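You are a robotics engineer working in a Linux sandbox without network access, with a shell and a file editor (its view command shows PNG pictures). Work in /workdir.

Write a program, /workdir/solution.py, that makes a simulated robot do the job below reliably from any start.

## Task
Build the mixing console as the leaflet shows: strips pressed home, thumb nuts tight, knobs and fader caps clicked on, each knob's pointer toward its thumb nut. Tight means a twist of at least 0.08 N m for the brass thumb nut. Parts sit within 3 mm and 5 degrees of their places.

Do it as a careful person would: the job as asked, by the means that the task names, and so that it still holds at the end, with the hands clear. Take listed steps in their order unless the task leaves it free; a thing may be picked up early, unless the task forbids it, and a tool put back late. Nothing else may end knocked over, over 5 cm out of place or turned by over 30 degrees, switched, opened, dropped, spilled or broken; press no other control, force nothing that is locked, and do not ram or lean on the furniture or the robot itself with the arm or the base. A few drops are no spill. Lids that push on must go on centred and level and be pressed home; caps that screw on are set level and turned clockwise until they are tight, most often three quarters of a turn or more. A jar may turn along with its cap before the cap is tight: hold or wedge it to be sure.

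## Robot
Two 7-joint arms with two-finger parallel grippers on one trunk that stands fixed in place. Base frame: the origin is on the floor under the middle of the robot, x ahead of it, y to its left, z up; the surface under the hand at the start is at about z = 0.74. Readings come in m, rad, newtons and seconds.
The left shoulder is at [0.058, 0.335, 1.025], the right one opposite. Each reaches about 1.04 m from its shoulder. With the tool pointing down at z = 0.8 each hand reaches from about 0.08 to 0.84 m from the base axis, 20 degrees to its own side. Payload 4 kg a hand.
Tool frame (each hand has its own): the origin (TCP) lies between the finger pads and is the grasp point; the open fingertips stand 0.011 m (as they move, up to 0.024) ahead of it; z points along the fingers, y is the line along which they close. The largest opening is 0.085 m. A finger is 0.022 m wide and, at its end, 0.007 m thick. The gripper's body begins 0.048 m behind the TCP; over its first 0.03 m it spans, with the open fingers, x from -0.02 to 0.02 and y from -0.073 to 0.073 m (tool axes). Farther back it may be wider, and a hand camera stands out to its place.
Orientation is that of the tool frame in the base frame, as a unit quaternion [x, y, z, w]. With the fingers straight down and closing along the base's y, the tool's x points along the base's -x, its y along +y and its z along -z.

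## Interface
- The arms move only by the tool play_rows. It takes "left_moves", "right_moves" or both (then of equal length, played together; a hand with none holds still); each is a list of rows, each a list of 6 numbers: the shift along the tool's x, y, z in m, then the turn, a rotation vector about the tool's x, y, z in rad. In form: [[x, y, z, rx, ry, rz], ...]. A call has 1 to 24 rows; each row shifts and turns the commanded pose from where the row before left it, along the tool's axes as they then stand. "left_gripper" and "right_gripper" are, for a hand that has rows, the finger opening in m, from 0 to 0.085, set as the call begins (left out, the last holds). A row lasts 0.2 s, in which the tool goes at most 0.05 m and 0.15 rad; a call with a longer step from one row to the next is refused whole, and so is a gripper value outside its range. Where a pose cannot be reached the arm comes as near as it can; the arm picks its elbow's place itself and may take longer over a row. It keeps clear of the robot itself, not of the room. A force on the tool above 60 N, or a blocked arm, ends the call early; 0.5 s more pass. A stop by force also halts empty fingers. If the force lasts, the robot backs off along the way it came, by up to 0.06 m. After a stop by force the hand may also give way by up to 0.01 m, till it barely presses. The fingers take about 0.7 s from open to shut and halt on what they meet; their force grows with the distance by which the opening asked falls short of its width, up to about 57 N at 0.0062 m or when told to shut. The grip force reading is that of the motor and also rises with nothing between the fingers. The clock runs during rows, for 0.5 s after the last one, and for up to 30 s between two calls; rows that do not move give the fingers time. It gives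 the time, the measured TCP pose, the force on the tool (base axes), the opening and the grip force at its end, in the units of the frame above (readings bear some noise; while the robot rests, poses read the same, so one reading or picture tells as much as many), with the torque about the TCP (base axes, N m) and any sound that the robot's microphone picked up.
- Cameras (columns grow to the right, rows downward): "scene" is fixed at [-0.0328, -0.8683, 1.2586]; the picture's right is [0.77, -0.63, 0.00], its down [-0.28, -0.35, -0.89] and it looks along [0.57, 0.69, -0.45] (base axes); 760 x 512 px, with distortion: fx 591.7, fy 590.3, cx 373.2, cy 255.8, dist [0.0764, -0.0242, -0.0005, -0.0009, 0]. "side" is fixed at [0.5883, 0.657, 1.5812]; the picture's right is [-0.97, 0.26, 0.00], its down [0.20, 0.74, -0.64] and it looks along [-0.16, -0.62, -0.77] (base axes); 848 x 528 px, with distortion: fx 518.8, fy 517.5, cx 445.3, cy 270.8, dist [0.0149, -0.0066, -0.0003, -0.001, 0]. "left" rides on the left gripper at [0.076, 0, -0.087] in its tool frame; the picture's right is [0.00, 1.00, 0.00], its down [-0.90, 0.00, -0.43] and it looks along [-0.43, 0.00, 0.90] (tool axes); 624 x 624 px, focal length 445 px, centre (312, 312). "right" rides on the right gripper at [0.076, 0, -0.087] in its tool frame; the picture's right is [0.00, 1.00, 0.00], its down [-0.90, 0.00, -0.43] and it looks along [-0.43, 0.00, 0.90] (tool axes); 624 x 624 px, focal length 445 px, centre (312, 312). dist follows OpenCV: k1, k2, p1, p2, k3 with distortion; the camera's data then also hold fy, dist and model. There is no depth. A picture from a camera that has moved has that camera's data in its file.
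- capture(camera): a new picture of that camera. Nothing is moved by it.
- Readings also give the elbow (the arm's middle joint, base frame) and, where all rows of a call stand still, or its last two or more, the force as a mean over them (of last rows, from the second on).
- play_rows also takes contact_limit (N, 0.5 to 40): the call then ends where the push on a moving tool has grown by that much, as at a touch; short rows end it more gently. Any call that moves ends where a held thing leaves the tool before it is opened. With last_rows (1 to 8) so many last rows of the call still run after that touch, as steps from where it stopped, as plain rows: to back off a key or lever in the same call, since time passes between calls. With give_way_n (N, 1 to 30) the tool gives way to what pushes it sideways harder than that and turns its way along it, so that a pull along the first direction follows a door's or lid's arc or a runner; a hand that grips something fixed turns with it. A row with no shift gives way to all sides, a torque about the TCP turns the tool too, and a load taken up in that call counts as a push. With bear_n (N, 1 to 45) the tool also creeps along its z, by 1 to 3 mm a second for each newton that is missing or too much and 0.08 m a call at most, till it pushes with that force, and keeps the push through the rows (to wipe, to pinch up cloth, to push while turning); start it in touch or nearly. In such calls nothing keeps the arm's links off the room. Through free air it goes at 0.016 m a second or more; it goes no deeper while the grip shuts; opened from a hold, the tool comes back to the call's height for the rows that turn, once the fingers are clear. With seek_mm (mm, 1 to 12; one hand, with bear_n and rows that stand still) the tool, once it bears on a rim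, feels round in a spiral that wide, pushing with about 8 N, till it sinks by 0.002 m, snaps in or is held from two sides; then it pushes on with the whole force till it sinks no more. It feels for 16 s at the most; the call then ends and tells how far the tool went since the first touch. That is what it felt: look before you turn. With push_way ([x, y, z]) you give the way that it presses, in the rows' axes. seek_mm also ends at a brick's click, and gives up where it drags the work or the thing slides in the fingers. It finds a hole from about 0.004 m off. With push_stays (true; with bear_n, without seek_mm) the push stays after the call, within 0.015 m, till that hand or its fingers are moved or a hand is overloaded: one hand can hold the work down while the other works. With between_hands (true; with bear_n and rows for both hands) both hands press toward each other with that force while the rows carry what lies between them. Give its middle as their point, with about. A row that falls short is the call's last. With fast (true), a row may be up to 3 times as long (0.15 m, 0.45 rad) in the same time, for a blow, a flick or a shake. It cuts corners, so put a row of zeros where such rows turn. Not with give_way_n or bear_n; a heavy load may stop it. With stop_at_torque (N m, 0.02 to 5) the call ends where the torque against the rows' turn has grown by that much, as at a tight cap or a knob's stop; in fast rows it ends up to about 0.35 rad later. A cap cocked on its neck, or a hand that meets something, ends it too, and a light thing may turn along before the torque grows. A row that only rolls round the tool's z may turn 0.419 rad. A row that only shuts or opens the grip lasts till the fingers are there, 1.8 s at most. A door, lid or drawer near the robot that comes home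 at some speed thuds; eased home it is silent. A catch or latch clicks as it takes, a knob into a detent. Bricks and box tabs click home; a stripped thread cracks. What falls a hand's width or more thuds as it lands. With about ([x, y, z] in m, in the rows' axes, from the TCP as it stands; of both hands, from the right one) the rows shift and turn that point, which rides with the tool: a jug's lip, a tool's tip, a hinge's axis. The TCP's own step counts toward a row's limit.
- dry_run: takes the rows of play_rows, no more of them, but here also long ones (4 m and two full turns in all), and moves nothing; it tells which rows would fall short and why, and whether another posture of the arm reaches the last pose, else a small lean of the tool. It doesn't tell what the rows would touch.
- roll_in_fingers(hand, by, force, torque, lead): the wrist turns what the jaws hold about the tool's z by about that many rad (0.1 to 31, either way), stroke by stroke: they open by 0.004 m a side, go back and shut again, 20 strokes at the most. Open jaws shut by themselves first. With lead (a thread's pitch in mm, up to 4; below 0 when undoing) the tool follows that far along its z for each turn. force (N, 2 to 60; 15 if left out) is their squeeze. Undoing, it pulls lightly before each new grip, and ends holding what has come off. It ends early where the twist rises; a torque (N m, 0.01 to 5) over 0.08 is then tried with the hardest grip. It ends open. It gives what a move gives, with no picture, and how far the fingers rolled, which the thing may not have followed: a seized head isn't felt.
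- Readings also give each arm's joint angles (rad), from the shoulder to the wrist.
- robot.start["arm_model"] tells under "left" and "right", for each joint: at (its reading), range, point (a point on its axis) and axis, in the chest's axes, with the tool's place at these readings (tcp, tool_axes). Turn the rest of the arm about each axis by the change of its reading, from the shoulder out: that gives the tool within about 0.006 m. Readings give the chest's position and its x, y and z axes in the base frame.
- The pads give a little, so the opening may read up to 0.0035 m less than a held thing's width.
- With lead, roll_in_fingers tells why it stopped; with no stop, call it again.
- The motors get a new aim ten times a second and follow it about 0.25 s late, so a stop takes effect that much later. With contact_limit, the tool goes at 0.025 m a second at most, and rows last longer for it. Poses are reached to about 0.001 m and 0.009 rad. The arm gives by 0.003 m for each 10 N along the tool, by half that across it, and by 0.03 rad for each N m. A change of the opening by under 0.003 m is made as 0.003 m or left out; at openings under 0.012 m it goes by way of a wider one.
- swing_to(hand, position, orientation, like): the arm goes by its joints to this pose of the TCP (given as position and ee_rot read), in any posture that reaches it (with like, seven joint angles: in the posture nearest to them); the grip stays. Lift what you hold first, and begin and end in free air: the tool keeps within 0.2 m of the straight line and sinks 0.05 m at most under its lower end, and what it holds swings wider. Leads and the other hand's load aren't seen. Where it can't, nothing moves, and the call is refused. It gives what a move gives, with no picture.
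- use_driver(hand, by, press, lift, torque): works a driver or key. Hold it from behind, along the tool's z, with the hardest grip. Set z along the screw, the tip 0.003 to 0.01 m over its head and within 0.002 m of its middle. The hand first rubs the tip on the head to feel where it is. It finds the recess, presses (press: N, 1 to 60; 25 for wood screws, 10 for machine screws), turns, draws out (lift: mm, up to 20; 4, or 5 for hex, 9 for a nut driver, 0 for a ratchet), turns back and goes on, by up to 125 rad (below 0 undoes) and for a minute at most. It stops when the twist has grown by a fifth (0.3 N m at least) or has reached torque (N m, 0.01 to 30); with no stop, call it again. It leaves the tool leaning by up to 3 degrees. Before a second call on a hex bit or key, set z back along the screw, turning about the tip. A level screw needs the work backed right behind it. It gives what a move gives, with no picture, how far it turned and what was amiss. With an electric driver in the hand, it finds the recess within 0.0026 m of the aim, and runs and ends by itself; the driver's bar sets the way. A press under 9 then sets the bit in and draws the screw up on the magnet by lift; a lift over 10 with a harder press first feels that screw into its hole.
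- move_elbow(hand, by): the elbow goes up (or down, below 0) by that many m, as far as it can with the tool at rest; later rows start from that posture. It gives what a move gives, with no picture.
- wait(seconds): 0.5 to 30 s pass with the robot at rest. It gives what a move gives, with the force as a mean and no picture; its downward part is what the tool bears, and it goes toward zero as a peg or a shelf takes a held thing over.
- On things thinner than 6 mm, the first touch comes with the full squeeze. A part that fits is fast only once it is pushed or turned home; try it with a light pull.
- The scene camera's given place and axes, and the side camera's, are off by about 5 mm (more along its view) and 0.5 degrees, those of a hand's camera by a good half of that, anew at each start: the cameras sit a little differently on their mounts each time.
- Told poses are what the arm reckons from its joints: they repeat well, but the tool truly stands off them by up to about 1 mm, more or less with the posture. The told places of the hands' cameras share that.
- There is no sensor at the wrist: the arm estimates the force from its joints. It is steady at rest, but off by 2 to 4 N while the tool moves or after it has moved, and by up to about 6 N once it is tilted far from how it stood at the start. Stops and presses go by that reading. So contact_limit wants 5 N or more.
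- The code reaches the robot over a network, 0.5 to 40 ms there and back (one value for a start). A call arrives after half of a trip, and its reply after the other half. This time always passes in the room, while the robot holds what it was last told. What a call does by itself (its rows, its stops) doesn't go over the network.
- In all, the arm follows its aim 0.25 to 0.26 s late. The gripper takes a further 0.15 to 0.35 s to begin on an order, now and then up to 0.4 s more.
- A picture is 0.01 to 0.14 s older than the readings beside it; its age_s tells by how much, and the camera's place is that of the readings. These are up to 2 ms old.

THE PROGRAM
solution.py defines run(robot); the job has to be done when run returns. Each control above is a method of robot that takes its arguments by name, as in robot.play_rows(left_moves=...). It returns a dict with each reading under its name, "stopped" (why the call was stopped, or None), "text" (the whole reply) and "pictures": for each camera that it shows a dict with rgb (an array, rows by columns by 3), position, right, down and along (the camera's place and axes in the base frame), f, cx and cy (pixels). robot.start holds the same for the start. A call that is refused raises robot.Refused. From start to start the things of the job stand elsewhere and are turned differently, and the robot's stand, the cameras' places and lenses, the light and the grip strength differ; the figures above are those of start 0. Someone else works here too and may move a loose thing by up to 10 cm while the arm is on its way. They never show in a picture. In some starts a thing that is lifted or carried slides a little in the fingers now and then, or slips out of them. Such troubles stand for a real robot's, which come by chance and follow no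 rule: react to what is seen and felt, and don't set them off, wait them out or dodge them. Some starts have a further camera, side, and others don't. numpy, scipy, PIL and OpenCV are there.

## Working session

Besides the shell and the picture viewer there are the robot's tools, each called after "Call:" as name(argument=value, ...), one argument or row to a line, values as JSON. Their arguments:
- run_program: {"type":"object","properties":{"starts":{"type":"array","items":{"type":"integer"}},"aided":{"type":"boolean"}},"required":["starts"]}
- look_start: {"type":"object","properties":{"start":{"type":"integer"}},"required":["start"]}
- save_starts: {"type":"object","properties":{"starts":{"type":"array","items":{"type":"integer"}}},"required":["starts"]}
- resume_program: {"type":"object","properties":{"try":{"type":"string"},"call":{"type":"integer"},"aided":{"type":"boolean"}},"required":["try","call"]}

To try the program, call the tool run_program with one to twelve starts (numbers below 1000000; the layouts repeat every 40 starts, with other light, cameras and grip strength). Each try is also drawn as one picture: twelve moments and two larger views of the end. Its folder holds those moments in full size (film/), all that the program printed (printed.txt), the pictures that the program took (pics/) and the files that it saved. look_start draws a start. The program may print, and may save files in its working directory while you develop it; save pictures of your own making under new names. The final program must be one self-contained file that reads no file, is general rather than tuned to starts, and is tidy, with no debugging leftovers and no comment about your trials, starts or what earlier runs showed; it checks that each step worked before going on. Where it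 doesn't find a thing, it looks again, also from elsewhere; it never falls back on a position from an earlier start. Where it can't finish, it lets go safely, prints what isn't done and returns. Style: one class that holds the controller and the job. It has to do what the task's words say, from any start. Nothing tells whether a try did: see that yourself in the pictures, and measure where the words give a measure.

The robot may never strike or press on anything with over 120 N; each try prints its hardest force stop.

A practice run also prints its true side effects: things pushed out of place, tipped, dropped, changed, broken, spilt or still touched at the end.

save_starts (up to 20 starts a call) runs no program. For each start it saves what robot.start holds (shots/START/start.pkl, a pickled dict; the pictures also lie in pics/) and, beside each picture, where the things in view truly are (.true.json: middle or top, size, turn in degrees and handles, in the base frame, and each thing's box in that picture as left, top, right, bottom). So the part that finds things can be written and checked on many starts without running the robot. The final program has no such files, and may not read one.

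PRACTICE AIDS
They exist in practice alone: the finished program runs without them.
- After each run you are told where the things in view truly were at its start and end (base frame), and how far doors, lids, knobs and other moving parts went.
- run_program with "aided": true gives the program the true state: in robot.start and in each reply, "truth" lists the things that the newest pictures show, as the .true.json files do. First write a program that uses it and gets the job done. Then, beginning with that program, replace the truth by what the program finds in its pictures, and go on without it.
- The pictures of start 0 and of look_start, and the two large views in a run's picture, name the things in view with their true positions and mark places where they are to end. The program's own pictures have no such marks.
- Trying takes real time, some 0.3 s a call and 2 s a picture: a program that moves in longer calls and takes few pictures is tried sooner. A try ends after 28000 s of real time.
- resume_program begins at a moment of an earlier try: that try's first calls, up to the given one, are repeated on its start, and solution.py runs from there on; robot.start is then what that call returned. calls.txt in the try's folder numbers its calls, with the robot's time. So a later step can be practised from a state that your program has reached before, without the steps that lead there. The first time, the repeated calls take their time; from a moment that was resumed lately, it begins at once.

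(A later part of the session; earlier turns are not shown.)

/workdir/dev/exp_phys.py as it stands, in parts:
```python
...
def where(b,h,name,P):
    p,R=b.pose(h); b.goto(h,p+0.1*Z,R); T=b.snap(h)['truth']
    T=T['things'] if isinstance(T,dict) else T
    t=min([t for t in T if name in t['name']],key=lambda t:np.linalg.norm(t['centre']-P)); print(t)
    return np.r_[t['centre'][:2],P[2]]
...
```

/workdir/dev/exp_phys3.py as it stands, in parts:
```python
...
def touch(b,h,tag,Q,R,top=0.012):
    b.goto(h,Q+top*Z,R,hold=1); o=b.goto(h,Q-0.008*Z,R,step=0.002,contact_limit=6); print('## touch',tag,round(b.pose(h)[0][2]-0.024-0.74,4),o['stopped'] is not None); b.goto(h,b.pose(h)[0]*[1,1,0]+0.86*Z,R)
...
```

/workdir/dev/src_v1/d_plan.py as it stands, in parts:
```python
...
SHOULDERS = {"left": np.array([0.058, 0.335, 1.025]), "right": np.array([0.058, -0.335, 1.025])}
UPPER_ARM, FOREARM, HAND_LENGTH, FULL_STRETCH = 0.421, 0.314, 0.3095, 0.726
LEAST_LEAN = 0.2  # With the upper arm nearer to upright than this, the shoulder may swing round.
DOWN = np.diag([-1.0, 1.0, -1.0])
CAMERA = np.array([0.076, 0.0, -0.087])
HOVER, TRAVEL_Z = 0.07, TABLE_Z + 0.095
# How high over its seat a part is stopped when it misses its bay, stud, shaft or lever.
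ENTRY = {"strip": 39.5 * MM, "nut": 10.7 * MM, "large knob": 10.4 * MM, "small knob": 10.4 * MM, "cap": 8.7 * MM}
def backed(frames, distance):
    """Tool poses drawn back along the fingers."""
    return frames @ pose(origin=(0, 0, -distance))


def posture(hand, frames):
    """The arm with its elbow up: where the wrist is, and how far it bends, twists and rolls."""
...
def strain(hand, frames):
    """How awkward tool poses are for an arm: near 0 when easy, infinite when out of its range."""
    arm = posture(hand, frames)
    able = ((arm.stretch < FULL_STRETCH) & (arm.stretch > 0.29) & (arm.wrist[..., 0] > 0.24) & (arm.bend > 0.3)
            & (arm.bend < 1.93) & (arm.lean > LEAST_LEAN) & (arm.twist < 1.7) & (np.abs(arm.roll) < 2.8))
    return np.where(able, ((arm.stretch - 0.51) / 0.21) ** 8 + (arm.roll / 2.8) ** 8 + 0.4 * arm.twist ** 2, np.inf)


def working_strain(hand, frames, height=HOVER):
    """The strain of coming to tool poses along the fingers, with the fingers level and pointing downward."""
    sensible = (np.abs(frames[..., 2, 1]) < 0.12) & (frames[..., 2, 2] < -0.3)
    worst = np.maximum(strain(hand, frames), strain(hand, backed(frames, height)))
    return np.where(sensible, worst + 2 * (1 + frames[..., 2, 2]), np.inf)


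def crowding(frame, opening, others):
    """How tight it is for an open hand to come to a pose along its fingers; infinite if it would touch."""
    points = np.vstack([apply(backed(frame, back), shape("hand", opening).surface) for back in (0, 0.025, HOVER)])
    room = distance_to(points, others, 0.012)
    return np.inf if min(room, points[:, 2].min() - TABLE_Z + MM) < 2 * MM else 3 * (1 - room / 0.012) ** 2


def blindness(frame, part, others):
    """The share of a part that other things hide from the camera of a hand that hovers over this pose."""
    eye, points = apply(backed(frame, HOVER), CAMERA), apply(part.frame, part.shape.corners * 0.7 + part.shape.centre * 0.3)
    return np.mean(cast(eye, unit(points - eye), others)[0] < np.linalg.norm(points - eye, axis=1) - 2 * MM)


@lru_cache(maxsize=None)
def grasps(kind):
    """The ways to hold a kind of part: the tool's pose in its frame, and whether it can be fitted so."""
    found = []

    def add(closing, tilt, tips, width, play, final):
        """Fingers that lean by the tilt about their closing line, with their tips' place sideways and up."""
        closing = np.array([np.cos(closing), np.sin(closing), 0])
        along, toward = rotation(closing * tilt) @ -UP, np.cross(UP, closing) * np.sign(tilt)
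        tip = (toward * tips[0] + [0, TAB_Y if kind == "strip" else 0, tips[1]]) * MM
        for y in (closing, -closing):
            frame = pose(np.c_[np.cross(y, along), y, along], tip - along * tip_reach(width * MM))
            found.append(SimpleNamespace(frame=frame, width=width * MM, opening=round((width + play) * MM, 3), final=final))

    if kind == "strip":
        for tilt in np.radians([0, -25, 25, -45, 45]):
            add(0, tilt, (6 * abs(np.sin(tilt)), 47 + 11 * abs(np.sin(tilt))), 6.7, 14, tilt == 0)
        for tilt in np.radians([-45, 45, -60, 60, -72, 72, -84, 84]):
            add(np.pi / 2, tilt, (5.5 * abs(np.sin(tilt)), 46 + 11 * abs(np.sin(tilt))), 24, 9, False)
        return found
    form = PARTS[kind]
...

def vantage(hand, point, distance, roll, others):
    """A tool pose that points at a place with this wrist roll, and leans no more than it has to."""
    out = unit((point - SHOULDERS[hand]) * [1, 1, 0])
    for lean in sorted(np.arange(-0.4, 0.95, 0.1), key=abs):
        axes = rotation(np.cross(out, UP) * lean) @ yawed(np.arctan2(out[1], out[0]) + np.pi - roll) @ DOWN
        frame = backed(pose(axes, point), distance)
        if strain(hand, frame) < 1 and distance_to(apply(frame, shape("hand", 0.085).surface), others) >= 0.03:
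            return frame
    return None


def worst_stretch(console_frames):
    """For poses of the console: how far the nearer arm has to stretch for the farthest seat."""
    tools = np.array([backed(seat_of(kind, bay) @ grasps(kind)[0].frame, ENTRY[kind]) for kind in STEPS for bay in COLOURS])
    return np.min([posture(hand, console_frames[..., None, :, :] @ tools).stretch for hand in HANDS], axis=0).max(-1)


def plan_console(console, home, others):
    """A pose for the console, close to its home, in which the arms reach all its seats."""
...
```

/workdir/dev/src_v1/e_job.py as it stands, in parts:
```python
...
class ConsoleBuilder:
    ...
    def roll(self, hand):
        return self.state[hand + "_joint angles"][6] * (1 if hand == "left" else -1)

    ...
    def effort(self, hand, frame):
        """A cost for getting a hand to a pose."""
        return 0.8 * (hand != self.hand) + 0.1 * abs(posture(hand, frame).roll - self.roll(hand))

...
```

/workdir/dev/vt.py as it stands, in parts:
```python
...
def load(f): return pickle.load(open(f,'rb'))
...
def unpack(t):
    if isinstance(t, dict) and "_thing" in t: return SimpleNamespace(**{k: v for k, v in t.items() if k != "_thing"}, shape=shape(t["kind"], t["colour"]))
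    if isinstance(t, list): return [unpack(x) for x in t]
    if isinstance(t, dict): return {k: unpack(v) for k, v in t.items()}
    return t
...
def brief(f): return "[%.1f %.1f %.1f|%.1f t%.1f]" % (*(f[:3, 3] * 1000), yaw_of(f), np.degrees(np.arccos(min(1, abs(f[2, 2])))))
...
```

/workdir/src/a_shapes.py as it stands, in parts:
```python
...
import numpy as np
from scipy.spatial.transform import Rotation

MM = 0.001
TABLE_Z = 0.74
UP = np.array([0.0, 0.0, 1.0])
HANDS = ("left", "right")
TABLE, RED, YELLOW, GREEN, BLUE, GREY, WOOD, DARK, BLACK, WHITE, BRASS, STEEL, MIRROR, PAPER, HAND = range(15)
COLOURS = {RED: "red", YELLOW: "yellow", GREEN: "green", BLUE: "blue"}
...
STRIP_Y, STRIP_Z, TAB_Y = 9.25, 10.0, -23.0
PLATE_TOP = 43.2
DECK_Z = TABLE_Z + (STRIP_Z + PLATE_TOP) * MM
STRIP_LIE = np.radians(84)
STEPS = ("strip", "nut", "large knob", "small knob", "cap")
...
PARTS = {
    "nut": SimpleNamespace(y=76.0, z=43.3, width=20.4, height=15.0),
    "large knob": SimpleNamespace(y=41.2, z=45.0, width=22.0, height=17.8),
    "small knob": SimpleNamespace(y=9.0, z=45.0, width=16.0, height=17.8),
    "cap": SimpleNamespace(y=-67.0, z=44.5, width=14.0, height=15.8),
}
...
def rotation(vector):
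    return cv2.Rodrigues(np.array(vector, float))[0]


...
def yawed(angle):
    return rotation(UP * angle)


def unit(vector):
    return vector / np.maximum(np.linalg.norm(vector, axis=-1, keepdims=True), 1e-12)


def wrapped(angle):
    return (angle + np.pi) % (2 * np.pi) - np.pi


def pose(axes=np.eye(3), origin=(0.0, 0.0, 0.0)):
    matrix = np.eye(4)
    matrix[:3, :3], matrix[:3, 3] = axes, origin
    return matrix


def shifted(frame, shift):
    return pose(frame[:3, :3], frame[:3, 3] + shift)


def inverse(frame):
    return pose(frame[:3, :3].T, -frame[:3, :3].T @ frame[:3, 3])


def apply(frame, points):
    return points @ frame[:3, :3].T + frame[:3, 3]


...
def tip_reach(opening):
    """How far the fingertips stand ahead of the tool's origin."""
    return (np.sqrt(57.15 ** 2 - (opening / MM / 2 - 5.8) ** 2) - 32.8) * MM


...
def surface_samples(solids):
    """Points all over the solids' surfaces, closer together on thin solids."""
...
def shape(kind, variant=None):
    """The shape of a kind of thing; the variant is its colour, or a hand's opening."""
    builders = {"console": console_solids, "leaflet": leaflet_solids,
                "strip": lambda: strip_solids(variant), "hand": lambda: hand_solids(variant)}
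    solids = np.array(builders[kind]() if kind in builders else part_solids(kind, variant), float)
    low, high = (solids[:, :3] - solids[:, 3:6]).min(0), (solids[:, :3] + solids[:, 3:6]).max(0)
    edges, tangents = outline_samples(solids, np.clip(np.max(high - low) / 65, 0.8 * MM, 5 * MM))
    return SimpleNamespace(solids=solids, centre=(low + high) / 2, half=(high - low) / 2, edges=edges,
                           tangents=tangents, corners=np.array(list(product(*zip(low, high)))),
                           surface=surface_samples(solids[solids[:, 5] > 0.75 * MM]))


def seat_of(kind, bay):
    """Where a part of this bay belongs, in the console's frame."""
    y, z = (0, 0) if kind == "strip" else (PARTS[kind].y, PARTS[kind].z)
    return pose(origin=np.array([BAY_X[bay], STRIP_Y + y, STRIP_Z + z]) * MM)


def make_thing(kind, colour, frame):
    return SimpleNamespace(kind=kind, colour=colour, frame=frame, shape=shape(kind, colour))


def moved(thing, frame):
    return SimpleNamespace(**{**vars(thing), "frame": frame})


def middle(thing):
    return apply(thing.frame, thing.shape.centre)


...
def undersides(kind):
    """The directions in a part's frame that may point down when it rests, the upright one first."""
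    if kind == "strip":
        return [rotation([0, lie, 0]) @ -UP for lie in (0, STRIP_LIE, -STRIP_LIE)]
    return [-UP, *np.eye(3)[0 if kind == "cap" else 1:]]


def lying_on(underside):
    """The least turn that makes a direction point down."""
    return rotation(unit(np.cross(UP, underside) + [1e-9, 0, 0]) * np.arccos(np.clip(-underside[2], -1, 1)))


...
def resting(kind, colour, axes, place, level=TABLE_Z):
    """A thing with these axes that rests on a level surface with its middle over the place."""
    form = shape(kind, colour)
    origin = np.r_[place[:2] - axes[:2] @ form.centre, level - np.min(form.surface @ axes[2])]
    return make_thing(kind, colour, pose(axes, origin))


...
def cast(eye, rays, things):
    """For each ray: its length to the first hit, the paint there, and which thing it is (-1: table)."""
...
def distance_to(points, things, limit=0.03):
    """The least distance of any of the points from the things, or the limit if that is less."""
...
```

```bash
cd /workdir; python3 - <<'EOF'
import re
p='src/a_shapes.py'; s=open(p).read()
s=s.replace("surface=surface_samples(solids[solids[:, 5] > 0.75 * MM]))","surface=surface_samples(solids[solids[:, 5] > 0.5 * MM]))")
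s=s.replace('''def middle(thing):''','''def hue(kind, colour):
    """The colour by which a kind of part shows in the pictures."""
    return YELLOW if kind == "nut" else colour


def middle(thing):''')
open(p,'w').write(s)

p='src/d_plan.py'; s=open(p).read()
head=s[:s.index("def working_strain")]
tail=s[s.index("def vantage"):]
head=head.replace('''HOVER, TRAVEL_Z = 0.07, TABLE_Z + 0.095
''','''HOVER = 0.07
UPRIGHT, LYING, INVERTED = range(3)
''')
body='''def working_strain(hand, frames, height=HOVER):
    """The strain of coming to tool poses along the fingers, which should be level and have to point downward."""
    worst = np.maximum(strain(hand, frames), strain(hand, backed(frames, height)))
    return np.where(frames[..., 2, 2] < -0.3, worst + 2 * (1 + frames[..., 2, 2]) + 6 * frames[..., 2, 1] ** 2, np.inf)


def crowding(frame, opening, others):
    """How tight it is for an open hand to come to a pose along its fingers; infinite if it would touch."""
    points = np.vstack([apply(backed(frame, back), shape("hand", opening).surface) for back in (0, 0.012, 0.03, HOVER)])
    room = distance_to(points, others, 0.012) if points[:, 2].min() > TABLE_Z + MM else 0
    return 3 * (1 - room / 0.012) ** 2 + 3 * max(0, 2.5 - room / MM) if room > 0.8 * MM else np.inf


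def blindness(frame, part, others):
    """The share of a part that other things hide from the camera of a hand that hovers over this pose."""
    eye = apply(backed(frame, HOVER), CAMERA)
    points = apply(part.frame, part.shape.corners * 0.7 + part.shape.centre * 0.3)
    return np.mean(cast(eye, unit(points - eye), others)[0] < np.linalg.norm(points - eye, axis=1) - 2 * MM)


def grasp_pair(closing, along, tip, width, play, rests, cost=0.0, final=False):
    """A way to hold a part, with the camera on either side; directions and mm are in the part's frame.

    The rests tell in which postures the part can be set down so, and its underside in each.
    A final grasp is one with which it can be fitted.
    """
    origin = tip * MM - along * tip_reach(width * MM)
    return [SimpleNamespace(frame=pose(np.c_[np.cross(y, along), y, along], origin), width=width * MM, rests=rests,
                            opening=round((width + play) * MM, 3), cost=cost, final=final) for y in (closing, -closing)]


def strip_grasps():
    """A strip is held by the faces of its tab, or by the tab's ends to turn it over."""
    found, (x, y, _) = [], np.eye(3)
    for tilt in np.radians([0, -25, 25, -45, 45]):
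        tip = np.array([0, TAB_Y + 6 * np.sin(tilt), 47 + 11 * abs(np.sin(tilt))])
        found += grasp_pair(x, rotation(x * tilt) @ -UP, tip, 6.7, 14, {UPRIGHT: -UP}, final=tilt == 0)
    for tilt in np.radians([0, -25, 25, -45, 45, -60, 60, -72, 72, -84, 84]):
        tip = np.array([-5.5 * np.sin(tilt), TAB_Y, 46 + 11 * abs(np.sin(tilt))])
        along = rotation(y * tilt) @ -UP
        rests = {UPRIGHT: -UP, LYING: rotation(y * np.sign(tilt) * STRIP_LIE) @ -UP}
        rests = {rank: down for rank, down in rests.items() if along @ down > 0.3 and (tilt or rank == UPRIGHT)}
        found += grasp_pair(y, along, tip, 24, 9, rests, 0.3)
    return found


def part_grasps(kind):
    """A small part is held by its sides, as deeply as its rests allow, or by its ends."""
    found, form = [], PARTS[kind]
    centre, tilts = UP * form.height / 2, np.array([22, 35, 45, 55, 68, 90, 112, 125, 135, 145, 158])
    for angle in range(0, 180, 90 if kind == "cap" else 15):
        closing = yawed(np.radians(angle))[:, 0]
        width, depth = np.roll([form.width, 23.8 if kind == "cap" else form.width], angle // 90)
        for tilt in np.radians([0, *tilts, *-tilts, 180]):
            along, side = rotation(closing * tilt) @ -UP, np.cross(UP, closing) * np.sign(tilt)
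            downs = {rank: down for rank, down in enumerate((-UP, side, UP)) if along @ down > 0.55}
            for rests in [downs] + [{rank: downs[rank]} for rank in downs if len(downs) > 1]:
                tip, turning = 9 * along, len(rests) > 1
                for rank, down in rests.items():
                    margin = 1.5 if turning else 5.5 if kind == "nut" and tilt == 0 else 3.8
                    corner = tip @ down + 11 * np.linalg.norm(np.cross(along, down))
                    tip = tip - down * max(0, corner + margin - (depth if rank == LYING else form.height) / 2)
                final = tilt == 0 and (kind == "nut" or abs(angle - 90) > 55)
                found += grasp_pair(closing, along, centre + tip, width, 12, rests, 0.5 * turning, final)
                found += grasp_pair(closing, along, centre + tip, width, 5, rests, 1.5 + 0.5 * turning, final)
                if len(downs) == 1:
                    found += grasp_pair(closing, along, centre + tip - 4.5 * along, width, 5, rests, 3.0)
                if abs(tilt) == np.pi / 2:
                    found += grasp_pair(UP, along, centre + tip, form.height, 7, rests, 1.5)
    return found


@lru_cache(maxsize=None)
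def grasps(kind):
    return strip_grasps() if kind == "strip" else part_grasps(kind)


def fitting_options(kind, goal, others):
    """The hands and grasps with which a part can be brought into its seat, each with its cost."""
    options = []
    for grasp in grasps(kind):
        frame = goal @ grasp.frame
        costs = [(grasp.cost + float(working_strain(hand, frame, ENTRY[kind])), hand) for hand in HANDS if grasp.final]
        if any(cost < np.inf for cost, _ in costs):
            tight = crowding(frame, round(grasp.width + 8 * MM, 3), others)
            options += [(cost + tight, hand, grasp) for cost, hand in costs if cost + tight < np.inf]
    return sorted(options, key=lambda option: option[0])


def picking_options(part, choices, others, effort, count):
    """The cheapest of some hands and grasps with which a part can be picked up where it lies."""
    frames = part.frame @ np.array([grasp.frame for _, _, grasp in choices]).reshape(-1, 4, 4)
    by_hand = {hand: working_strain(hand, frames) + effort(hand, frames) for hand in HANDS}
    costs = [cost + by_hand[hand][index] for index, (cost, hand, _) in enumerate(choices)]
    options = []
    for index in np.argsort(costs):
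        if costs[index] == np.inf or len(options) == count and costs[index] > options[-1][0]:
            break
        _, hand, grasp = choices[index]
        cost = costs[index] + crowding(frames[index], grasp.opening, others)
        if cost < np.inf:
            options.append((cost + 4 * blindness(frames[index], part, others), hand, grasp))
            options = sorted(options, key=lambda option: option[0])[:count]
    return options


def plan_cells(points):
    """The columns and rows of points in the plans of the table."""
    return np.clip((points[..., :2] - PLAN_CORNER) / PLAN_CELL, 0, np.array(PLAN_SHAPE[::-1]) - 1).astype(np.int32)


def height_plan(things):
    """A plan of the table that holds the height of each thing over its outline."""
    heights = np.zeros(PLAN_SHAPE, np.float32)
    for corners in sorted((apply(thing.frame, thing.shape.corners) for thing in things), key=lambda c: c[:, 2].max()):
        cv2.fillConvexPoly(heights, cv2.convexHull(plan_cells(corners)), corners[:, 2].max() - TABLE_Z)
    return heights


def free_rests(part, underside, bench, others):
    """Poses in which a part may be set down on the bench, and a cost for the nearness of other things."""
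    on_bench = cv2.fillConvexPoly(np.zeros(PLAN_SHAPE, np.uint8), plan_cells(bench), 1)
    gaps = cv2.distanceTransform((height_plan(others) == 0).astype(np.uint8), cv2.DIST_L2, 5) * PLAN_CELL * on_bench
    places = np.argwhere(gaps[::5, ::5] > 0.025)[:, ::-1] * 5 * PLAN_CELL + PLAN_CORNER
    spins = [resting(part.kind, part.colour, yawed(yaw) @ lying_on(underside), np.zeros(2)).frame
             for yaw in np.radians(range(0, 360, 20))]
    rests = np.array(spins)[:, None].repeat(len(places), 1)
    rests[..., :2, 3] += places
    rests = rests.reshape(-1, 4, 4)
    spine = part.shape.centre + np.outer(np.linspace(-1, 1, 7), [0, part.shape.half[1], 0])
    cells = plan_cells((rests[:, None, :3, :3] @ spine[..., None])[..., 0] + rests[:, None, :3, 3])
    gap = gaps[cells[..., 1], cells[..., 0]].min(1) - part.shape.half[0 if underside[2] < -0.9 else 2]
    return rests[gap > 0.015], 2 * np.maximum(1 - gap[gap > 0.015] / 0.06, 0)


def plan_rest(part, picks, onward, underside, bench, others):
    """The best pick and place on the bench for a part, so that it can be taken on from there."""
    rests, costs = free_rests(part, underside, bench, others)
    if not picks or not onward or len(rests) == 0:
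        return None
    onward_costs = np.array([cost + working_strain(hand, rests @ grasp.frame) for cost, hand, grasp in onward])
    costs = costs + onward_costs.min(0) + 2 * np.linalg.norm(rests[:, :2, 3] - part.frame[:2, 3], axis=1)
    totals = np.array([costs + cost + working_strain(hand, rests @ grasp.frame)
                       + 0.15 * rolling(hand, part.frame @ grasp.frame, rests @ grasp.frame) for cost, hand, grasp in picks])
    for pick, rest in zip(*np.unravel_index(np.argsort(totals, axis=None)[:1200:3], totals.shape)):
        (_, hand, grasp), (_, _, regrasp) = picks[pick], onward[onward_costs[:, rest].argmin()]
        if totals[pick, rest] < np.inf and all(crowding(rests[rest] @ g.frame, g.opening, others) < 1 for g in (grasp, regrasp)):
            return SimpleNamespace(hand=hand, grasp=grasp, rest=rests[rest])
    return None


def rolling(hand, start, goal):
    return np.abs(posture(hand, goal).roll - posture(hand, start).roll)


def plan_part(part, goal, fixed, loose, bench, effort):
    """How to take a part: straight to its seat, or else first to a better place or posture on the bench."""
    others = fixed + [other for other in loose if other is not part]
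    fittings = fitting_options(part.kind, goal, fixed)
    direct = [(cost + 0.1 * rolling(hand, part.frame @ grasp.frame, goal @ grasp.frame), hand, grasp)
              for cost, hand, grasp in fittings if part.frame[2, 2] > 0.9]
    plans = [(cost - RELAY_COST, SimpleNamespace(hand=hand, grasp=grasp, rest=None))
             for cost, hand, grasp in picking_options(part, direct, others, effort, 1)]
    for rank in (UPRIGHT, LYING, INVERTED):
        if any(cost < (rank - 1) * RELAY_COST + 2 for cost, _ in plans):
            break
        choices = [(grasp.cost, hand, grasp) for grasp in grasps(part.kind) for hand in HANDS if rank in grasp.rests]
        picks = picking_options(part, choices, others, effort, 8)
        for cost, _, first in picks:
            underside = first.rests[rank]
            alike = [choice for choice in picks if choice[2].rests[rank] @ underside > 0.999]
            onward = [choice for choice in choices if rank - 1 in choice[2].rests and choice[2].rests[rank] @ underside > 0.999]
            plan = plan_rest(part, alike, onward if rank else fittings[:8], underside, bench, others)
            if plan is not None:
                plans.append((cost + rank * RELAY_COST, plan))
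                break
    return min(plans, key=lambda plan: plan[0], default=(0, None))[1]


def tool_frame(numbers):
    """A tool pose from its place, its lean from upright about x and y, and its spin."""
    return pose(rotation([*numbers[3:5], 0]) @ yawed(numbers[5]) @ DOWN, numbers[:3])


def tool_numbers(frame):
    lean = unit(np.cross(-UP, frame[:3, 2])) * np.arccos(np.clip(-frame[2, 2], -1, 1))
    upright = rotation(-lean) @ frame[:3, :3] @ DOWN
    return np.r_[frame[:3, 3], lean[:2], np.arctan2(upright[1, 0], upright[0, 0])]


def aloft(hand, frame, load, floor):
    """The nearest tool pose that is in reach and keeps the load's points over the floor, a plan of heights."""
    for _ in range(2):
        points = apply(frame, load)
        frame = shifted(frame, UP * max(0, np.max(TABLE_Z + floor[tuple(plan_cells(points).T[::-1])] - points[:, 2])))
        span = frame[:3, 3] - HAND_LENGTH * frame[:3, 2] - SHOULDERS[hand]
        flat = np.linalg.norm(span[:2])
        near, far, past_elbow = np.sqrt(np.maximum(np.array([0.28, FULL_STRETCH + 2 * MM, FOREARM]) ** 2 - (
            span[2] - np.array([0, 0, UPPER_ARM * np.cos(LEAST_LEAN)])) ** 2, 0))
        allowed = np.clip(flat, max(near, UPPER_ARM * np.sin(LEAST_LEAN) + past_elbow), far)
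        frame = shifted(frame, np.r_[span[:2] * (allowed / flat - 1), 0])
    return frame


def plan_route(hand, start, goal, roll, load, floor, tall, carrying):
    """Tool poses that lead up, across and down, within the wrist's roll and clear of tall things.

    What is carried stays low and goes gently, so that it would not fall far.
    """
    ends = [aloft(hand, frame, load, floor) for frame in (start, goal)]
    (first, last), stride = (tool_numbers(frame) for frame in ends), 0.028 if carrying else 0.044
    if carrying:
        first[2] = last[2] = min(first[2], last[2])
    spin, best = wrapped(last[5] - first[5]), (1.0, None)
    detours = ([0, 0, 0], [-0.1, 0, 0], [-0.2, 0, 0.05], [-0.1, 0, 0.2])
    for detour, turn in product(detours, (spin, spin - np.sign(spin) * 2 * np.pi)):
        last[5], aside = first[5] + turn, np.r_[detour, 0, 0, 0]
        keys, frames = [first, first + aside, last + aside, last], ends[:1]
        for a, b in zip(keys, keys[1:]):
            count = int(np.ceil(max(np.linalg.norm((b - a)[:3]) / stride, np.linalg.norm((b - a)[3:]) / 0.135)))
            frames += [aloft(hand, tool_frame(a + (b - a) * (i + 1) / count), load, floor) for i in range(count)]
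        if carrying:
            heights = maximum_filter1d([frame[2, 3] for frame in frames], 3)
            frames = [aloft(hand, shifted(frame, UP * (z - frame[2, 3])), load, floor) for frame, z in zip(frames, heights)]
        arm = posture(hand, np.array([start, *frames]))
        rolls = np.unwrap(arm.roll) - arm.roll[0] + roll
        room = distance_to(np.vstack([apply(frame, load) for frame in frames]), tall, 0.015)
        fault = (max(0, np.abs(rolls).max() - 3) + max(0, arm.bend.max() - 2) + max(0, 0.15 - arm.bend.min())
                 + 10 * max(0, 0.2 - arm.wrist[:, 0].min()) + 70 * (0.015 - room))
        best = min(best, (fault, frames + [goal]), key=lambda route: route[0])
        if fault < 1e-6:
            break
    return best[1]


'''
head=head.replace('''UPRIGHT, LYING, INVERTED = range(3)
''','''UPRIGHT, LYING, INVERTED = range(3)
RELAY_COST = 5.0  # What it costs to set a part down and pick it up once more.
PLAN_CELL, PLAN_CORNER, PLAN_SHAPE = 5 * MM, np.array([-0.1, -1.0]), (400, 300)
''')
open(p,'w').write(head+body+tail)
p='src/a_shapes.py'; s=open(p).read()
s=s.replace("from scipy.spatial","from scipy.ndimage import maximum_filter1d\nfrom scipy.spatial")
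open(p,'w').write(s)
EOF
time python3 dev/t11.py runs/014_start0 runs/014_start7 runs/014_start23 runs/016_start1; ls runs/015_start0 | head
```

```text
runs/014_start0 20 err [0, 0, 0, 1, 1, 1, 1, 1, 1, 1, 1, 2, 2, 2, 2] stretch 0.707
    r39>r l l12>r r l l>r r r l r r>r l>r r r r r r l l22>l r22>r 3.9s
runs/014_start7 21 err [0, 1, 1, 1, 1, 1, 1, 1, 1, 1, 1, 1, 1, 1, 2] stretch 0.606
    r39>r l l39>l r l l r r l22>l r l r l r r r r l l l22>l 3.2s
runs/014_start23 20 err [0, 1, 1, 1, 1, 1, 1, 1, 1, 1, 1, 1, 2, 2, 2] stretch 0.772
   drag [654.1 -85.9 740.0|-93.0 t0.0] [609.1 -85.9 740.0|-78.0 t0.0] 0.709
    r l l39>l r l l22>r r r l r r l>r l r r r r22>r l22>l l l 2.9s
runs/016_start1 20 err [0, 0, 0, 1, 1, 1, 1, 1, 1, 1, 1, 1, 1, 1, 2] stretch 0.679
    r l l39>l r24>r l l22>l r22>l r l22>l r r22>r l l r r r r22>r l l22>l l>r 4.4s
calls.txt
film
film.png
log.txt
printed.txt
solution.py
real	0m15.404s
user	0m15.447s
sys	0m0.080s
```

```bash
cd /workdir; python3 - <<'EOF'
p='src/d_plan.py'; s=open(p).read()
a=s.index("def plan_part"); b=s.index("def tool_frame")
s=s[:a]+'''def plan_relay(part, rank, fittings, bench, others, effort):
    """The cost and plan of setting a part down in a posture, so that it can then be brought into a better one."""
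    choices = [(grasp.cost, hand, grasp) for grasp in grasps(part.kind) for hand in HANDS if rank in grasp.rests]
    picks = picking_options(part, choices, others, effort, 8)
    for cost, _, first in picks:
        underside = first.rests[rank]
        alike = [choice for choice in picks if choice[2].rests[rank] @ underside > 0.999]
        onward = [choice for choice in choices if rank - 1 in choice[2].rests and choice[2].rests[rank] @ underside > 0.999]
        plan = plan_rest(part, alike, fittings[:8] if rank == UPRIGHT else onward, underside, bench, others)
        if plan is not None:
            return cost, plan
    return np.inf, None


def plan_part(part, goal, fixed, loose, bench, effort):
    """How to take a part: straight to its seat, or else first to a better place or posture on the bench."""
    others = fixed + [other for other in loose if other is not part]
    fittings = fitting_options(part.kind, goal, fixed)
    direct = [(cost - fittings[0][0] + 0.1 * rolling(hand, part.frame @ grasp.frame, goal @ grasp.frame), hand, grasp)
              for cost, hand, grasp in fittings if part.frame[2, 2] > 0.9]
    least, best = np.inf, None
    for least, hand, grasp in picking_options(part, direct, others, effort, 1):
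        best = SimpleNamespace(hand=hand, grasp=grasp, rest=None)
    for rank in (UPRIGHT, LYING, INVERTED):
        if fittings and least > (rank + 1) * RELAY_COST:
            cost, plan = plan_relay(part, rank, fittings, bench, others, effort)
            if cost + (rank + 1) * RELAY_COST < least:
                least, best = cost + (rank + 1) * RELAY_COST, plan
    return best


'''+s[b:]
open(p,'w').write(s)
EOF
time python3 dev/t11.py runs/014_start0 runs/014_start7 runs/014_start23 runs/016_start1
cat > dev/t13.py <<'EOF'
# planner test: random dropped poses on the table and on the console
exec(open('/workdir/dev/vt.py').read())
rng=np.random.default_rng(int(sys.argv[1]))
for run in sys.argv[2:]:
    S=SimpleNamespace(**unpack(load(run+'/map.pkl')))
    if worst_stretch(S.console.frame)>FULL_STRETCH-0.004: S.console=moved(S.console,plan_console(S.console,S.console.frame,S.loose))
    fitted=[]; out=[]; t0=time.time()
    for kind,bay in product(STEPS,COLOURS):
        part=[p for p in S.loose if p.kind==kind and p.colour in(bay,None)][0]; goal=S.console.frame@seat_of(kind,bay)
        S.loose=[p for p in S.loose if p is not part]; fixed=[S.console,S.leaflet]+fitted
        for trial in range(2):
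            for _ in range(500):
                U=undersides(kind); u=U[rng.integers(len(U))]; on=trial==1 and kind!='strip'
                place=apply(S.console.frame,np.r_[rng.uniform(-.1,.1),rng.uniform(-.08,.09),0]) if on else (middle(part)+middle(S.console))/2+rng.normal(0,.07,3)
                q=resting(kind,part.colour,yawed(rng.uniform(0,6.3))@lying_on(u),place,DECK_Z+0.0003 if on else TABLE_Z)
                if distance_to(apply(q.frame,q.shape.surface),fixed+S.loose)>0 and 0.25<place[0]: break
            txt='C' if on else 'T'; txt+='%+d:'%round(q.frame[2,2]); q0=q
            for k in range(6):
                plan=plan_part(q,goal,fixed,S.loose+[q],S.bench,lambda h,f:0)
                if plan is None: txt+='FAIL:%s:%s'%(kind,brief(inverse(S.console.frame)@q.frame)); break
                tilt=np.degrees(np.arccos(-(q.frame@plan.grasp.frame)[2,2]))
                txt+=plan.hand[0]+('%d'%round(tilt) if tilt>2 else '')+('n' if plan.grasp.opening-plan.grasp.width<0.008 else '')
                if plan.rest is None: break
                txt+='>'; q=moved(q,plan.rest)
            out.append(txt)
        fitted.append(moved(part,goal))
    print(run,' '.join(out),'%.1fs'%(time.time()-t0))
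EOF
(python3 dev/t13.py 1 runs/014_start0 runs/014_start7 > /tmp/a.txt 2>&1 & python3 dev/t13.py 2 runs/014_start23 runs/016_start1 > /tmp/b.txt 2>&1; wait); cat /tmp/a.txt /tmp/b.txt
```

```text
runs/014_start0 20 err [0, 0, 0, 1, 1, 1, 1, 1, 1, 1, 1, 2, 2, 2, 2] stretch 0.707
    r39>r l l12>r r l l>r r r l r r>r l>r r r r r r l l22>l r22>r 3.7s
runs/014_start7 21 err [0, 1, 1, 1, 1, 1, 1, 1, 1, 1, 1, 1, 1, 1, 2] stretch 0.606
    r39>r l l39>l r l l r r l22>l r l r l r r r r l l l22>l 2.7s
runs/014_start23 20 err [0, 1, 1, 1, 1, 1, 1, 1, 1, 1, 1, 1, 2, 2, 2] stretch 0.772
   drag [654.1 -85.9 740.0|-93.0 t0.0] [609.1 -85.9 740.0|-78.0 t0.0] 0.709
    r l l39>l r l l22>r r r l r r l>r l r r r r22>r l22>l l l 2.6s
runs/016_start1 20 err [0, 0, 0, 1, 1, 1, 1, 1, 1, 1, 1, 1, 1, 1, 2] stretch 0.679
    r l l39>l r24>r l l22>l r22>l r l22>l r r22>r l l r r r r22>r l l22>l l>r 3.8s
runs/014_start0 T+0:r39>r T+0:r24>r T+0:l24>l T+1:l T+1:r T+1:r T+0:FAIL:strip:[199.1 -31.9 16.4|15.0 t84.0] T+1:r T+1:l C+0:r35>r T-1:l35>l45>r C+1:rn T-1:r35>r>r>r>r>r> C+0:FAIL:nut:[-50.3 8.8 63.7|16.2 t90.0] T+0:r>r45>r C+1:r T-1:l35>l45>l C+1:r T+0:r>r35>r C+0:r>r35>r T-1:l35>r45>r C+1:ln>r T-1:l35>l35>r C+1:r T+1:r C+0:l45>l T-1:r35>r>r>r>r>r> C+0:r45>r T+0:r>r35>r C+1:r T-1:r35>r45>r C-1:r35>r45>r T-1:r45>r45>r C-1:r45>r>r>r>r>r> T+0:r45>l C-1:l45>r35>r T-1:l22n>l45>l45>l C-1:l35>r45>r T+0:FAIL:cap:[-135.5 -1.0 11.9|16.2 t90.0] C+0:r22>l35>l 57.6s
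runs/014_start7 T+0:r24>l T+1:r T+0:r>l24>l T+1:l T+1:l T+0:l39>l T+1:l T+1:r T+0:l45>l C+0:ln>l35>l T+0:l>l35>l C+0:r22n>l45>l T+0:r22>l45>r C-1:l45>r45>r T+1:r C+1:ln T+1:l C+0:FAIL:large knob:[23.4 64.3 64.5|119.3 t90.0] T-1:r35>r45>r C+0:l22>l35>l T+1:FAIL:large knob:[71.3 -113.3 0.0|7.0 t0.0] C-1:l35>l45>l T+0:l45>l C+0:ln>l35>r T+0:FAIL:small knob:[-115.5 124.5 8.0|119.3 t90.0] C-1:r35>l45>r T+1:r>r C-1:l35>r45>r T+0:l15n>l45>l C+1:r T+1:r C+1:FAIL:small knob:[-37.1 30.0 53.5|-152.3 t0.0] T+1:r C-1:r35>r45>r T+1:l22>l C-1:l45>r35>r T+1:l C+1:r T-1:l45>l45>l C+0:l45>r35>r 66.1s
/workdir/dev/t13.py:21: RuntimeWarning: invalid value encountered in arccos
  tilt=np.degrees(np.arccos(-(q.frame@plan.grasp.frame)[2,2]))
runs/014_start23 T+1:r T+1:r T+1:l T+0:l24>l T+0:l24>l T+0:l24>l T+0:r39>r T+1:r>r T-1:l35>l45>l C+0:r35n>l T+0:r35>l45>r C+1:r T-1:r35>r45>r C+0:l26n>r35>r T-1:r35>r>r35>r C-1:r35>r35>r T+1:l C+0:r>r45>l T+0:r35>r C-1:r45>r35>r T-1:r35>r35>r C+1:r>r T-1:l45>l45>r C-1:l35>l>l>l>l>l> T-1:l35>l45>l C+0:FAIL:small knob:[15.9 71.1 61.5|127.1 t90.0] T-1:r35>r45>r C+0:r22n>l45>r T+0:l35>r C+0:l22>r45>r T+0:FAIL:small knob:[87.7 -113.8 8.0|127.1 t90.0] C+0:FAIL:small knob:[12.4 18.7 61.5|127.1 t90.0] T-1:r35>r45>r C+0:l45>r T+1:l>l C+0:r35>r T+0:l45>r C+0:FAIL:cap:[-63.3 -30.7 65.4|127.1 t90.0] T-1:l45>l45>r C+0:FAIL:cap:[-64.2 -36.7 60.5|125.9 t90.0] 56.5s
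runs/016_start1 T+0:FAIL:strip:[-112.1 -197.2 16.4|134.4 t84.0] T+1:r T+1:l25>r T+0:l39>r T+0:l24>l T+0:l24>l T+0:r24>r T+0:l24>r T+0:l>l>r45>l C+0:l15n>l35>r T+1:l C+0:r22>l35>l T+0:r>r35>r C+1:r T+1:l C-1:l45>l45>l T+0:l>l35>l C+1:r T+0:l55>r C+0:r45>r T+1:r C+1:r T-1:l45>l45>l C+0:r22>l45>l T+1:l22>r C-1:r45>r45>r T-1:r22>r35>r45>r C-1:l35>r45>l T-1:r45>r45>r C-1:r45>r45>r T-1:r35>r45>r C-1:r35>r45>r T-1:r35>r45>r C-1:l45>r45>r T+0:l>r45>l C-1:FAIL:cap:[17.9 -36.8 69.3|-145.9 t0.0] T-1:l35>l45>l C-1:rn>r45>r45>r T+0:r35>r C-1:r35>r45>r 55.4s
real	0m13.760s
user	0m13.837s
sys	0m0.062s
```

```bash
cd /workdir; python3 - <<'EOF'
p='src/d_plan.py'; s=open(p).read()
a=s.index("def strip_grasps"); b=s.index("@lru_cache(maxsize=None)\ndef grasps")
s=s[:a]+'''def strip_grasps():
    """A strip is held by the faces of its tab, by the tab's ends to turn it over, or lying by its body."""
    found, (x, y, _) = [], np.eye(3)
    for tilt in np.radians([0, -25, 25, -45, 45]):
        tip = np.array([0, TAB_Y + 6 * np.sin(tilt), 47 + 11 * abs(np.sin(tilt))])
        found += grasp_pair(x, rotation(x * tilt) @ -UP, tip, 6.7, 14, {UPRIGHT: -UP}, final=tilt == 0)
    for tilt in np.radians([0, -25, 25, -45, 45, -60, 60, -72, 72, -84, 84]):
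        tip = np.array([-5.5 * np.sin(tilt), TAB_Y, 46 + 11 * abs(np.sin(tilt))])
        along = rotation(y * tilt) @ -UP
        downs = enumerate((-UP, rotation(y * np.copysign(STRIP_LIE, tilt)) @ -UP))
        found += grasp_pair(y, along, tip, 24, 9, {rank: down for rank, down in downs if along @ down > 0.3}, 0.3)
    for side, place in product((-1, 1), (-47.5, 25)):
        down = rotation(y * side * STRIP_LIE) @ -UP
        found += grasp_pair(UP, -side * x, np.array([-side * 2, place, PLATE_TOP / 2]), PLATE_TOP, 7, {LYING: down}, 2.0)
    return found


def part_grasps(kind):
    """A small part is held by its sides or its ends, as deeply as its rests allow; in tight places less so."""
    found, form = [], PARTS[kind]
    tilts = np.array([11, 22, 35, 45, 55, 68, 79, 90, 101, 112, 125, 135, 145, 158, 169])
    for angle, tilt in product(range(0, 180, 90 if kind == "cap" else 15), np.radians([0, *tilts, *-tilts, 180])):
        closing = yawed(np.radians(angle))[:, 0]
        width, depth = np.roll([form.width, 23.8 if kind == "cap" else form.width], angle // 90)
        along, side = rotation(closing * tilt) @ -UP, np.cross(UP, closing) * np.sign(tilt)
        downs = {rank: down for rank, down in enumerate((-UP, side, UP)) if along @ down > 0.55}
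        for rests in [downs] + [{rank: downs[rank]} for rank in downs if len(downs) > 1]:
            tip, turning = 9 * along, len(rests) > 1
            for rank, down in rests.items():
                margin = 1.5 if turning else 5.5 if kind == "nut" and tilt == 0 else 3.8
                corner = tip @ down + 11 * np.linalg.norm(np.cross(along, down))
                tip = tip - down * max(0, corner + margin - (depth if rank == LYING else form.height) / 2)
            tip, final = tip + UP * form.height / 2, tilt == 0 and (kind == "nut" or abs(angle - 90) > 55)
            found += grasp_pair(closing, along, tip, width, 12, rests, 0.5 * turning, final)
            found += grasp_pair(closing, along, tip, width, 5, rests, 1.5 + 0.5 * turning, final)
            steep = along @ down > 0.97
            for shallow, aside in product((0, 4), (-7, 0, 7)) if steep else ():
                edge = tip - shallow * along + aside * unit(np.cross(np.cross(down, np.cross(closing, along)), down))
                found += grasp_pair(closing, along, edge, width, 5, rests, 3.0)
                if abs(tilt) == np.pi / 2:
                    found += grasp_pair(UP, along, tip - shallow * along + aside * closing, form.height, 6, rests, 3.0)
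    return found


'''+s[b:]
open(p,'w').write(s)
EOF
cat > /tmp/dbg.py <<'EOF'
exec(open('/workdir/dev/vt.py').read())
S=SimpleNamespace(**unpack(load('/workdir/runs/014_start0/map.pkl')))
print({k:len(grasps(k)) for k in STEPS})
fixed=[S.console,S.leaflet]; rng=np.random.default_rng(0)
S.loose=[p for p in S.loose if p.kind!='strip']
for t in range(12):
    kind='nut'; goal=S.console.frame@seat_of(kind,RED)
    q=resting(kind,None,yawed(rng.uniform(0,6.3))@lying_on(UP),np.array([rng.uniform(.35,.7),rng.uniform(-.5,-.3),0]))
    fit=fitting_options(kind,goal,fixed)
    for k in range(4):
        R=[plan_relay(q,r,fit,S.bench,fixed+S.loose,lambda h,f:0) for r in range(3)]
        plan=plan_part(q,goal,fixed,S.loose+[q],S.bench,lambda h,f:0)
        print(t,brief(q.frame),np.array([r[0] for r in R]),plan and (plan.hand,brief(q.frame@plan.grasp.frame),list(plan.grasp.rests)))
        if plan is None or plan.rest is None: break
        q=moved(q,plan.rest)
EOF
python3 /tmp/dbg.py
```

```text
{'strip': 40, 'nut': 4704, 'large knob': 4704, 'small knob': 4704, 'cap': 784}
0 [444.4 -491.8 755.0|49.9 t0.0] [  inf 0.888 0.001] ('right', '[452.5 -503.4 767.6|124.9 t35.0]', [1, 2])
0 [528.2 -568.2 750.0|65.0 t90.0] [1.025 0.008 1.048] ('right', '[517.0 -592.1 766.2|65.0 t45.0]', [0, 1])
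0 [500.0 -575.0 740.0|120.0 t0.0] [0.    0.963   inf] ('right', '[500.0 -575.0 769.7|120.0 t0.0]', [0])
1 [634.6 -317.4 755.0|-174.0 t0.0] [  inf 1.012 0.   ] ('right', '[636.1 -331.6 767.6|96.0 t35.0]', [1, 2])
1 [527.6 -568.0 750.2|-20.0 t90.0] [1.003 0.005 1.08 ] ('right', '[518.5 -592.8 766.4|-110.0 t45.0]', [0, 1])
1 [450.0 -550.0 740.0|-60.0 t0.0] [0.    0.911   inf] ('right', '[450.0 -550.0 769.7|120.0 t0.0]', [0])
2 [605.3 -391.3 755.0|39.0 t0.0] [  inf 1.009 0.118] ('right', '[607.8 -407.3 766.4|-81.0 t45.0]', [1, 2])
2 [528.7 -568.5 750.2|60.0 t90.0] [1.052 0.008 1.022] ('right', '[515.5 -591.4 766.4|-120.0 t45.0]', [0, 1])
2 [475.0 -575.0 740.0|100.0 t0.0] [0.    0.943   inf] ('right', '[475.0 -575.0 769.7|100.0 t0.0]', [0])
3 [635.5 -499.5 755.0|157.5 t0.0] [  inf 1.056 0.003] ('right', '[637.4 -485.4 767.6|-97.5 t35.0]', [1, 2])
3 [523.1 -582.2 750.0|75.0 t90.0] [1.117 0.003 0.984] ('right', '[529.9 -556.7 766.2|75.0 t45.0]', [0, 1])
3 [450.0 -550.0 740.0|20.0 t0.0] [0.   0.91  inf] ('right', '[450.0 -550.0 769.7|-160.0 t0.0]', [0])
4 [361.8 -354.1 755.0|129.5 t0.0] [  inf 0.862 0.077] ('right', '[377.9 -355.6 766.4|174.5 t45.0]', [1, 2])
4 [504.3 -568.9 750.2|55.0 t90.0] [1.085 0.005 1.01 ] ('right', '[489.2 -590.5 766.4|-125.0 t45.0]', [0, 1])
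4 [450.0 -575.0 740.0|80.0 t0.0] [0.   0.92  inf] ('right', '[450.0 -575.0 769.7|80.0 t0.0]', [0])
5 [652.1 -391.7 755.0|-116.6 t0.0] [  inf 1.047 0.002] ('right', '[649.3 -405.6 767.6|78.4 t35.0]', [1, 2])
5 [480.3 -569.7 750.0|-135.0 t90.0] [1.176 0.002 0.978] ('right', '[463.0 -587.0 767.4|45.0 t35.0]', [0, 1])
5 [475.0 -575.0 740.0|-120.0 t0.0] [0.    0.936   inf] ('right', '[475.0 -575.0 769.7|-120.0 t0.0]', [0])
6 [497.9 -494.3 755.0|-71.8 t0.0] [  inf 1.293 0.136] ('right', '[487.2 -506.4 766.4|48.2 t45.0]', [1, 2])
6 [528.7 -568.5 750.2|-120.0 t90.0] [1.052 0.008 1.022] ('right', '[515.5 -591.4 766.4|-120.0 t45.0]', [0, 1])
6 [475.0 -575.0 740.0|160.0 t0.0] [0.    0.943   inf] ('right', '[475.0 -575.0 769.7|160.0 t0.0]', [0])
7 [584.7 -370.6 755.0|-135.1 t0.0] [  inf 3.864 0.779] ('left', '[569.1 -366.3 766.4|-15.1 t45.0]', [1, 2])
7 [523.7 -392.6 750.2|-80.0 t90.0] [0.969 0.002 1.219] ('right', '[528.3 -418.6 766.4|-80.0 t45.0]', [0, 1])
7 [425.0 -475.0 740.0|140.0 t0.0] [0.007 0.871   inf] ('right', '[425.0 -475.0 769.7|140.0 t0.0]', [0])
8 [484.3 -300.6 755.0|42.1 t0.0] [  inf 0.896 0.   ] ('right', '[496.2 -308.3 767.6|147.1 t35.0]', [1, 2])
8 [504.3 -568.9 750.0|-125.0 t90.0] [1.085 0.005 1.01 ] ('right', '[489.2 -590.5 766.2|-125.0 t45.0]', [0, 1])
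8 [475.0 -575.0 740.0|140.0 t0.0] [0.    0.942   inf] ('right', '[475.0 -575.0 769.7|140.0 t0.0]', [0])
9 [589.9 -369.9 755.0|174.0 t0.0] [  inf 3.073 1.159] ('left', '[574.8 -364.1 766.4|159.0 t45.0]', [1, 2])
9 [424.3 -467.6 750.0|-85.0 t90.0] [0.947 0.008 1.523] ('right', '[426.6 -493.8 766.2|95.0 t45.0]', [0, 1])
9 [500.0 -575.0 740.0|-140.0 t0.0] [0.    0.952   inf] ('right', '[500.0 -575.0 769.7|-140.0 t0.0]', [0])
10 [486.1 -473.0 755.0|68.5 t0.0] [  inf 2.135 0.   ] ('left', '[473.1 -463.4 766.4|143.5 t45.0]', [1, 2])
10 [400.7 -467.6 750.0|-95.0 t90.0] [0.982 0.034 1.369] ('right', '[398.4 -493.8 766.2|85.0 t45.0]', [0, 1])
10 [500.0 -575.0 740.0|-60.0 t0.0] [0.    0.963   inf] ('right', '[500.0 -575.0 769.7|120.0 t0.0]', [0])
11 [533.9 -438.0 755.0|80.4 t0.0] [  inf 0.941 0.   ] ('right', '[544.2 -425.5 766.4|-129.6 t45.0]', [1, 2])
11 [502.6 -407.0 750.2|110.0 t90.0] [1.001 0.001 0.938] ('right', '[493.5 -382.2 766.4|-70.0 t45.0]', [0, 1])
11 [650.0 -300.0 740.0|60.0 t0.0] [0.002 1.037   inf] ('right', '[650.0 -300.0 769.7|-120.0 t0.0]', [0])
```

```bash
cd /workdir; sed -i 's/tilt=np.degrees(np.arccos(-(q.frame@plan.grasp.frame)\[2,2\]))/tilt=np.degrees(np.arccos(min(1,-(q.frame@plan.grasp.frame)[2,2])))/; s/            out.append(txt)/            if k==5: pickle.dump((q.kind,q.colour,q.frame,goal,[(t.kind,t.colour,t.frame) for t in fixed],[(t.kind,t.colour,t.frame) for t in S.loose],S.bench),open("\/tmp\/loop.pkl","wb"))\n            out.append(txt)/' dev/t13.py
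(python3 dev/t13.py 1 runs/014_start0 runs/014_start7 > /tmp/a.txt 2>&1 & python3 dev/t13.py 2 runs/014_start23 runs/016_start1 > /tmp/b.txt 2>&1; wait); cat /tmp/a.txt /tmp/b.txt
cat > /tmp/dbg.py <<'EOF'
exec(open('/workdir/dev/vt.py').read())
k,c,f,goal,fixed,loose,bench=load('/tmp/loop.pkl'); q=make_thing(k,c,f); fixed=[make_thing(*t) for t in fixed]; loose=[make_thing(*t) for t in loose]
fit=fitting_options(k,goal,fixed); print(k,brief(f),[(round(c,1),h) for c,h,g in fit[:10]])
ch=[(g.cost,h,g) for g in grasps(k) for h in HANDS if 0 in g.rests]
for c,h,g in picking_options(q,ch,fixed+loose,lambda h,f:0,8): print(round(c,2),h,brief(q.frame@g.frame),brief(g.frame),g.rests)
print([plan_relay(q,r,fit,bench,fixed+loose,lambda h,f:0)[0] for r in range(3)])
EOF
python3 /tmp/dbg.py
```

```text
runs/014_start0 T+0:r39>r T+0:r24>r T+0:l24>l T+1:l T+1:r T+1:r T+0:r6n>l12>r T+1:r T+1:l C+0:r35>r T-1:l35>l45>r C+1:rn T-1:r35>r>r>r>r>r> C+0:FAIL:nut:[-50.3 8.8 63.7|16.2 t90.0] T+0:r>r45>r C+1:r T-1:l35>l45>l C+1:r T+0:r>r45>r C+0:r>r35>r T-1:l35>r45>r C+1:r11>r T-1:l35>l35>r C+1:r T+1:r C+0:l45>l T-1:r35>r>r>r>r>r> C+0:r45>r T+0:r>r35>r C+1:r T-1:r35>r45>r C-1:r35>r45>r T-1:r45>r45>r C-1:r45>r>r>r>r>r> T+0:r45>l C-1:l45>r35>r T-1:r11>r45>r45>r C-1:l35>r45>r T+0:FAIL:cap:[-135.5 -1.0 11.9|16.2 t90.0] C+0:r11>l35>l 58.9s
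runs/014_start7 T+0:r24>l T+1:r T+0:r>l24>l T+1:l T+1:l T+0:l39>l T+1:l T+1:r T+0:l45>l C+0:r30n>l45>l T+0:l>l35>l C+0:r19n>l45>l T+0:r11>r45>r C-1:l45>r45>r T+1:r C+1:ln T+1:l C+0:l19n>r35>l T-1:r35>r45>r C+0:l11>l35>l T+1:r11n>l C-1:l35>l45>l T+0:l45>l C+0:ln>l35>l T+0:l15n>l45>l C-1:r35>l45>r T+1:r>r C-1:l35>r45>r T+0:l15n>l45>l C+1:r T+1:r C+1:FAIL:small knob:[-37.1 30.0 53.5|-152.3 t0.0] T+1:r C-1:r35>r45>r T+1:l11>l C-1:l45>r35>r T+1:l C+1:r T-1:l45>l45>l C+0:l45>r35>r 80.6s
runs/014_start23 T+1:r T+1:r T+1:l T+0:l24>l T+0:l24>l T+0:l24>l T+0:r39>r T+1:r>r T-1:l35>l45>l C+0:r35n>l T+0:r35>l45>r C+1:r T-1:r35>r45>r C+0:rn>r35>r T-1:r35>r>r35>r C-1:r35>r35>r T+1:l C+0:r11>r35>l T+0:r35>r C-1:r45>r35>r T-1:r35>r35>r C+1:r>r T-1:l45>l45>r C-1:l35>l>l>l>l>l> T-1:l35>l45>l C+0:FAIL:small knob:[15.9 71.1 61.5|127.1 t90.0] T-1:r35>r45>r C+0:r11n>r35>r T+0:l35>r C+0:r11>r35>r T+0:l19n>r35>r C+0:FAIL:small knob:[12.4 18.7 61.5|127.1 t90.0] T-1:r35>r45>r C+0:l45>r T+1:l11>l C+0:r35>r T+0:l45>r C+0:FAIL:cap:[-63.3 -30.7 65.4|127.1 t90.0] T-1:l45>l45>r C+0:FAIL:cap:[-64.2 -36.7 60.5|125.9 t90.0] 56.3s
runs/016_start1 T+0:r6n>l>l>l>l>l> T+1:r T+1:l25>r T+0:l39>r T+0:l24>l T+0:l24>l T+0:r24>r T+0:l24>r T+0:l11>l35>l C+0:l30n>r45>l T+1:l C+0:r11>r45>l T+0:r>r35>r C+1:r T+1:l C-1:l45>l45>l T+0:l>l35>l C+1:r T+0:l55>r C+0:r45>r T+1:r C+1:r T-1:l45>l45>l C+0:r11>l45>l T+1:l11>l C-1:r45>r45>r T-1:r11>r35>r45>r C-1:l35>r45>l T-1:r45>r45>r C-1:r45>r45>r T-1:r35>r45>r C-1:r35>r45>r T-1:r35>r45>r C-1:l45>r45>r T+0:l>r45>l C-1:r11n>r35>r45>r T-1:l35>l45>l C-1:rn>l35>l>l35>l T+0:r35>r C-1:r35>r45>r 52.1s
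strip [432.2 -150.1 756.4|180.0 t84.0] [(np.float64(0.8), 'right'), (np.float64(0.8), 'left'), (np.float64(0.9), 'right'), (np.float64(0.9), 'left')]
0.38 left [370.5 -127.1 780.6|180.0 t12.0] [-17.6 -23.0 63.9|-0.0 t72.0] {0: array([-0., -0., -1.]), 1: array([ 0.995,  0.   , -0.105])}
0.41 left [370.5 -127.1 780.6|-0.0 t12.0] [-17.6 -23.0 63.9|180.0 t72.0] {0: array([-0., -0., -1.]), 1: array([ 0.995,  0.   , -0.105])}
[inf, np.float64(0.3003075256898539), inf]
```

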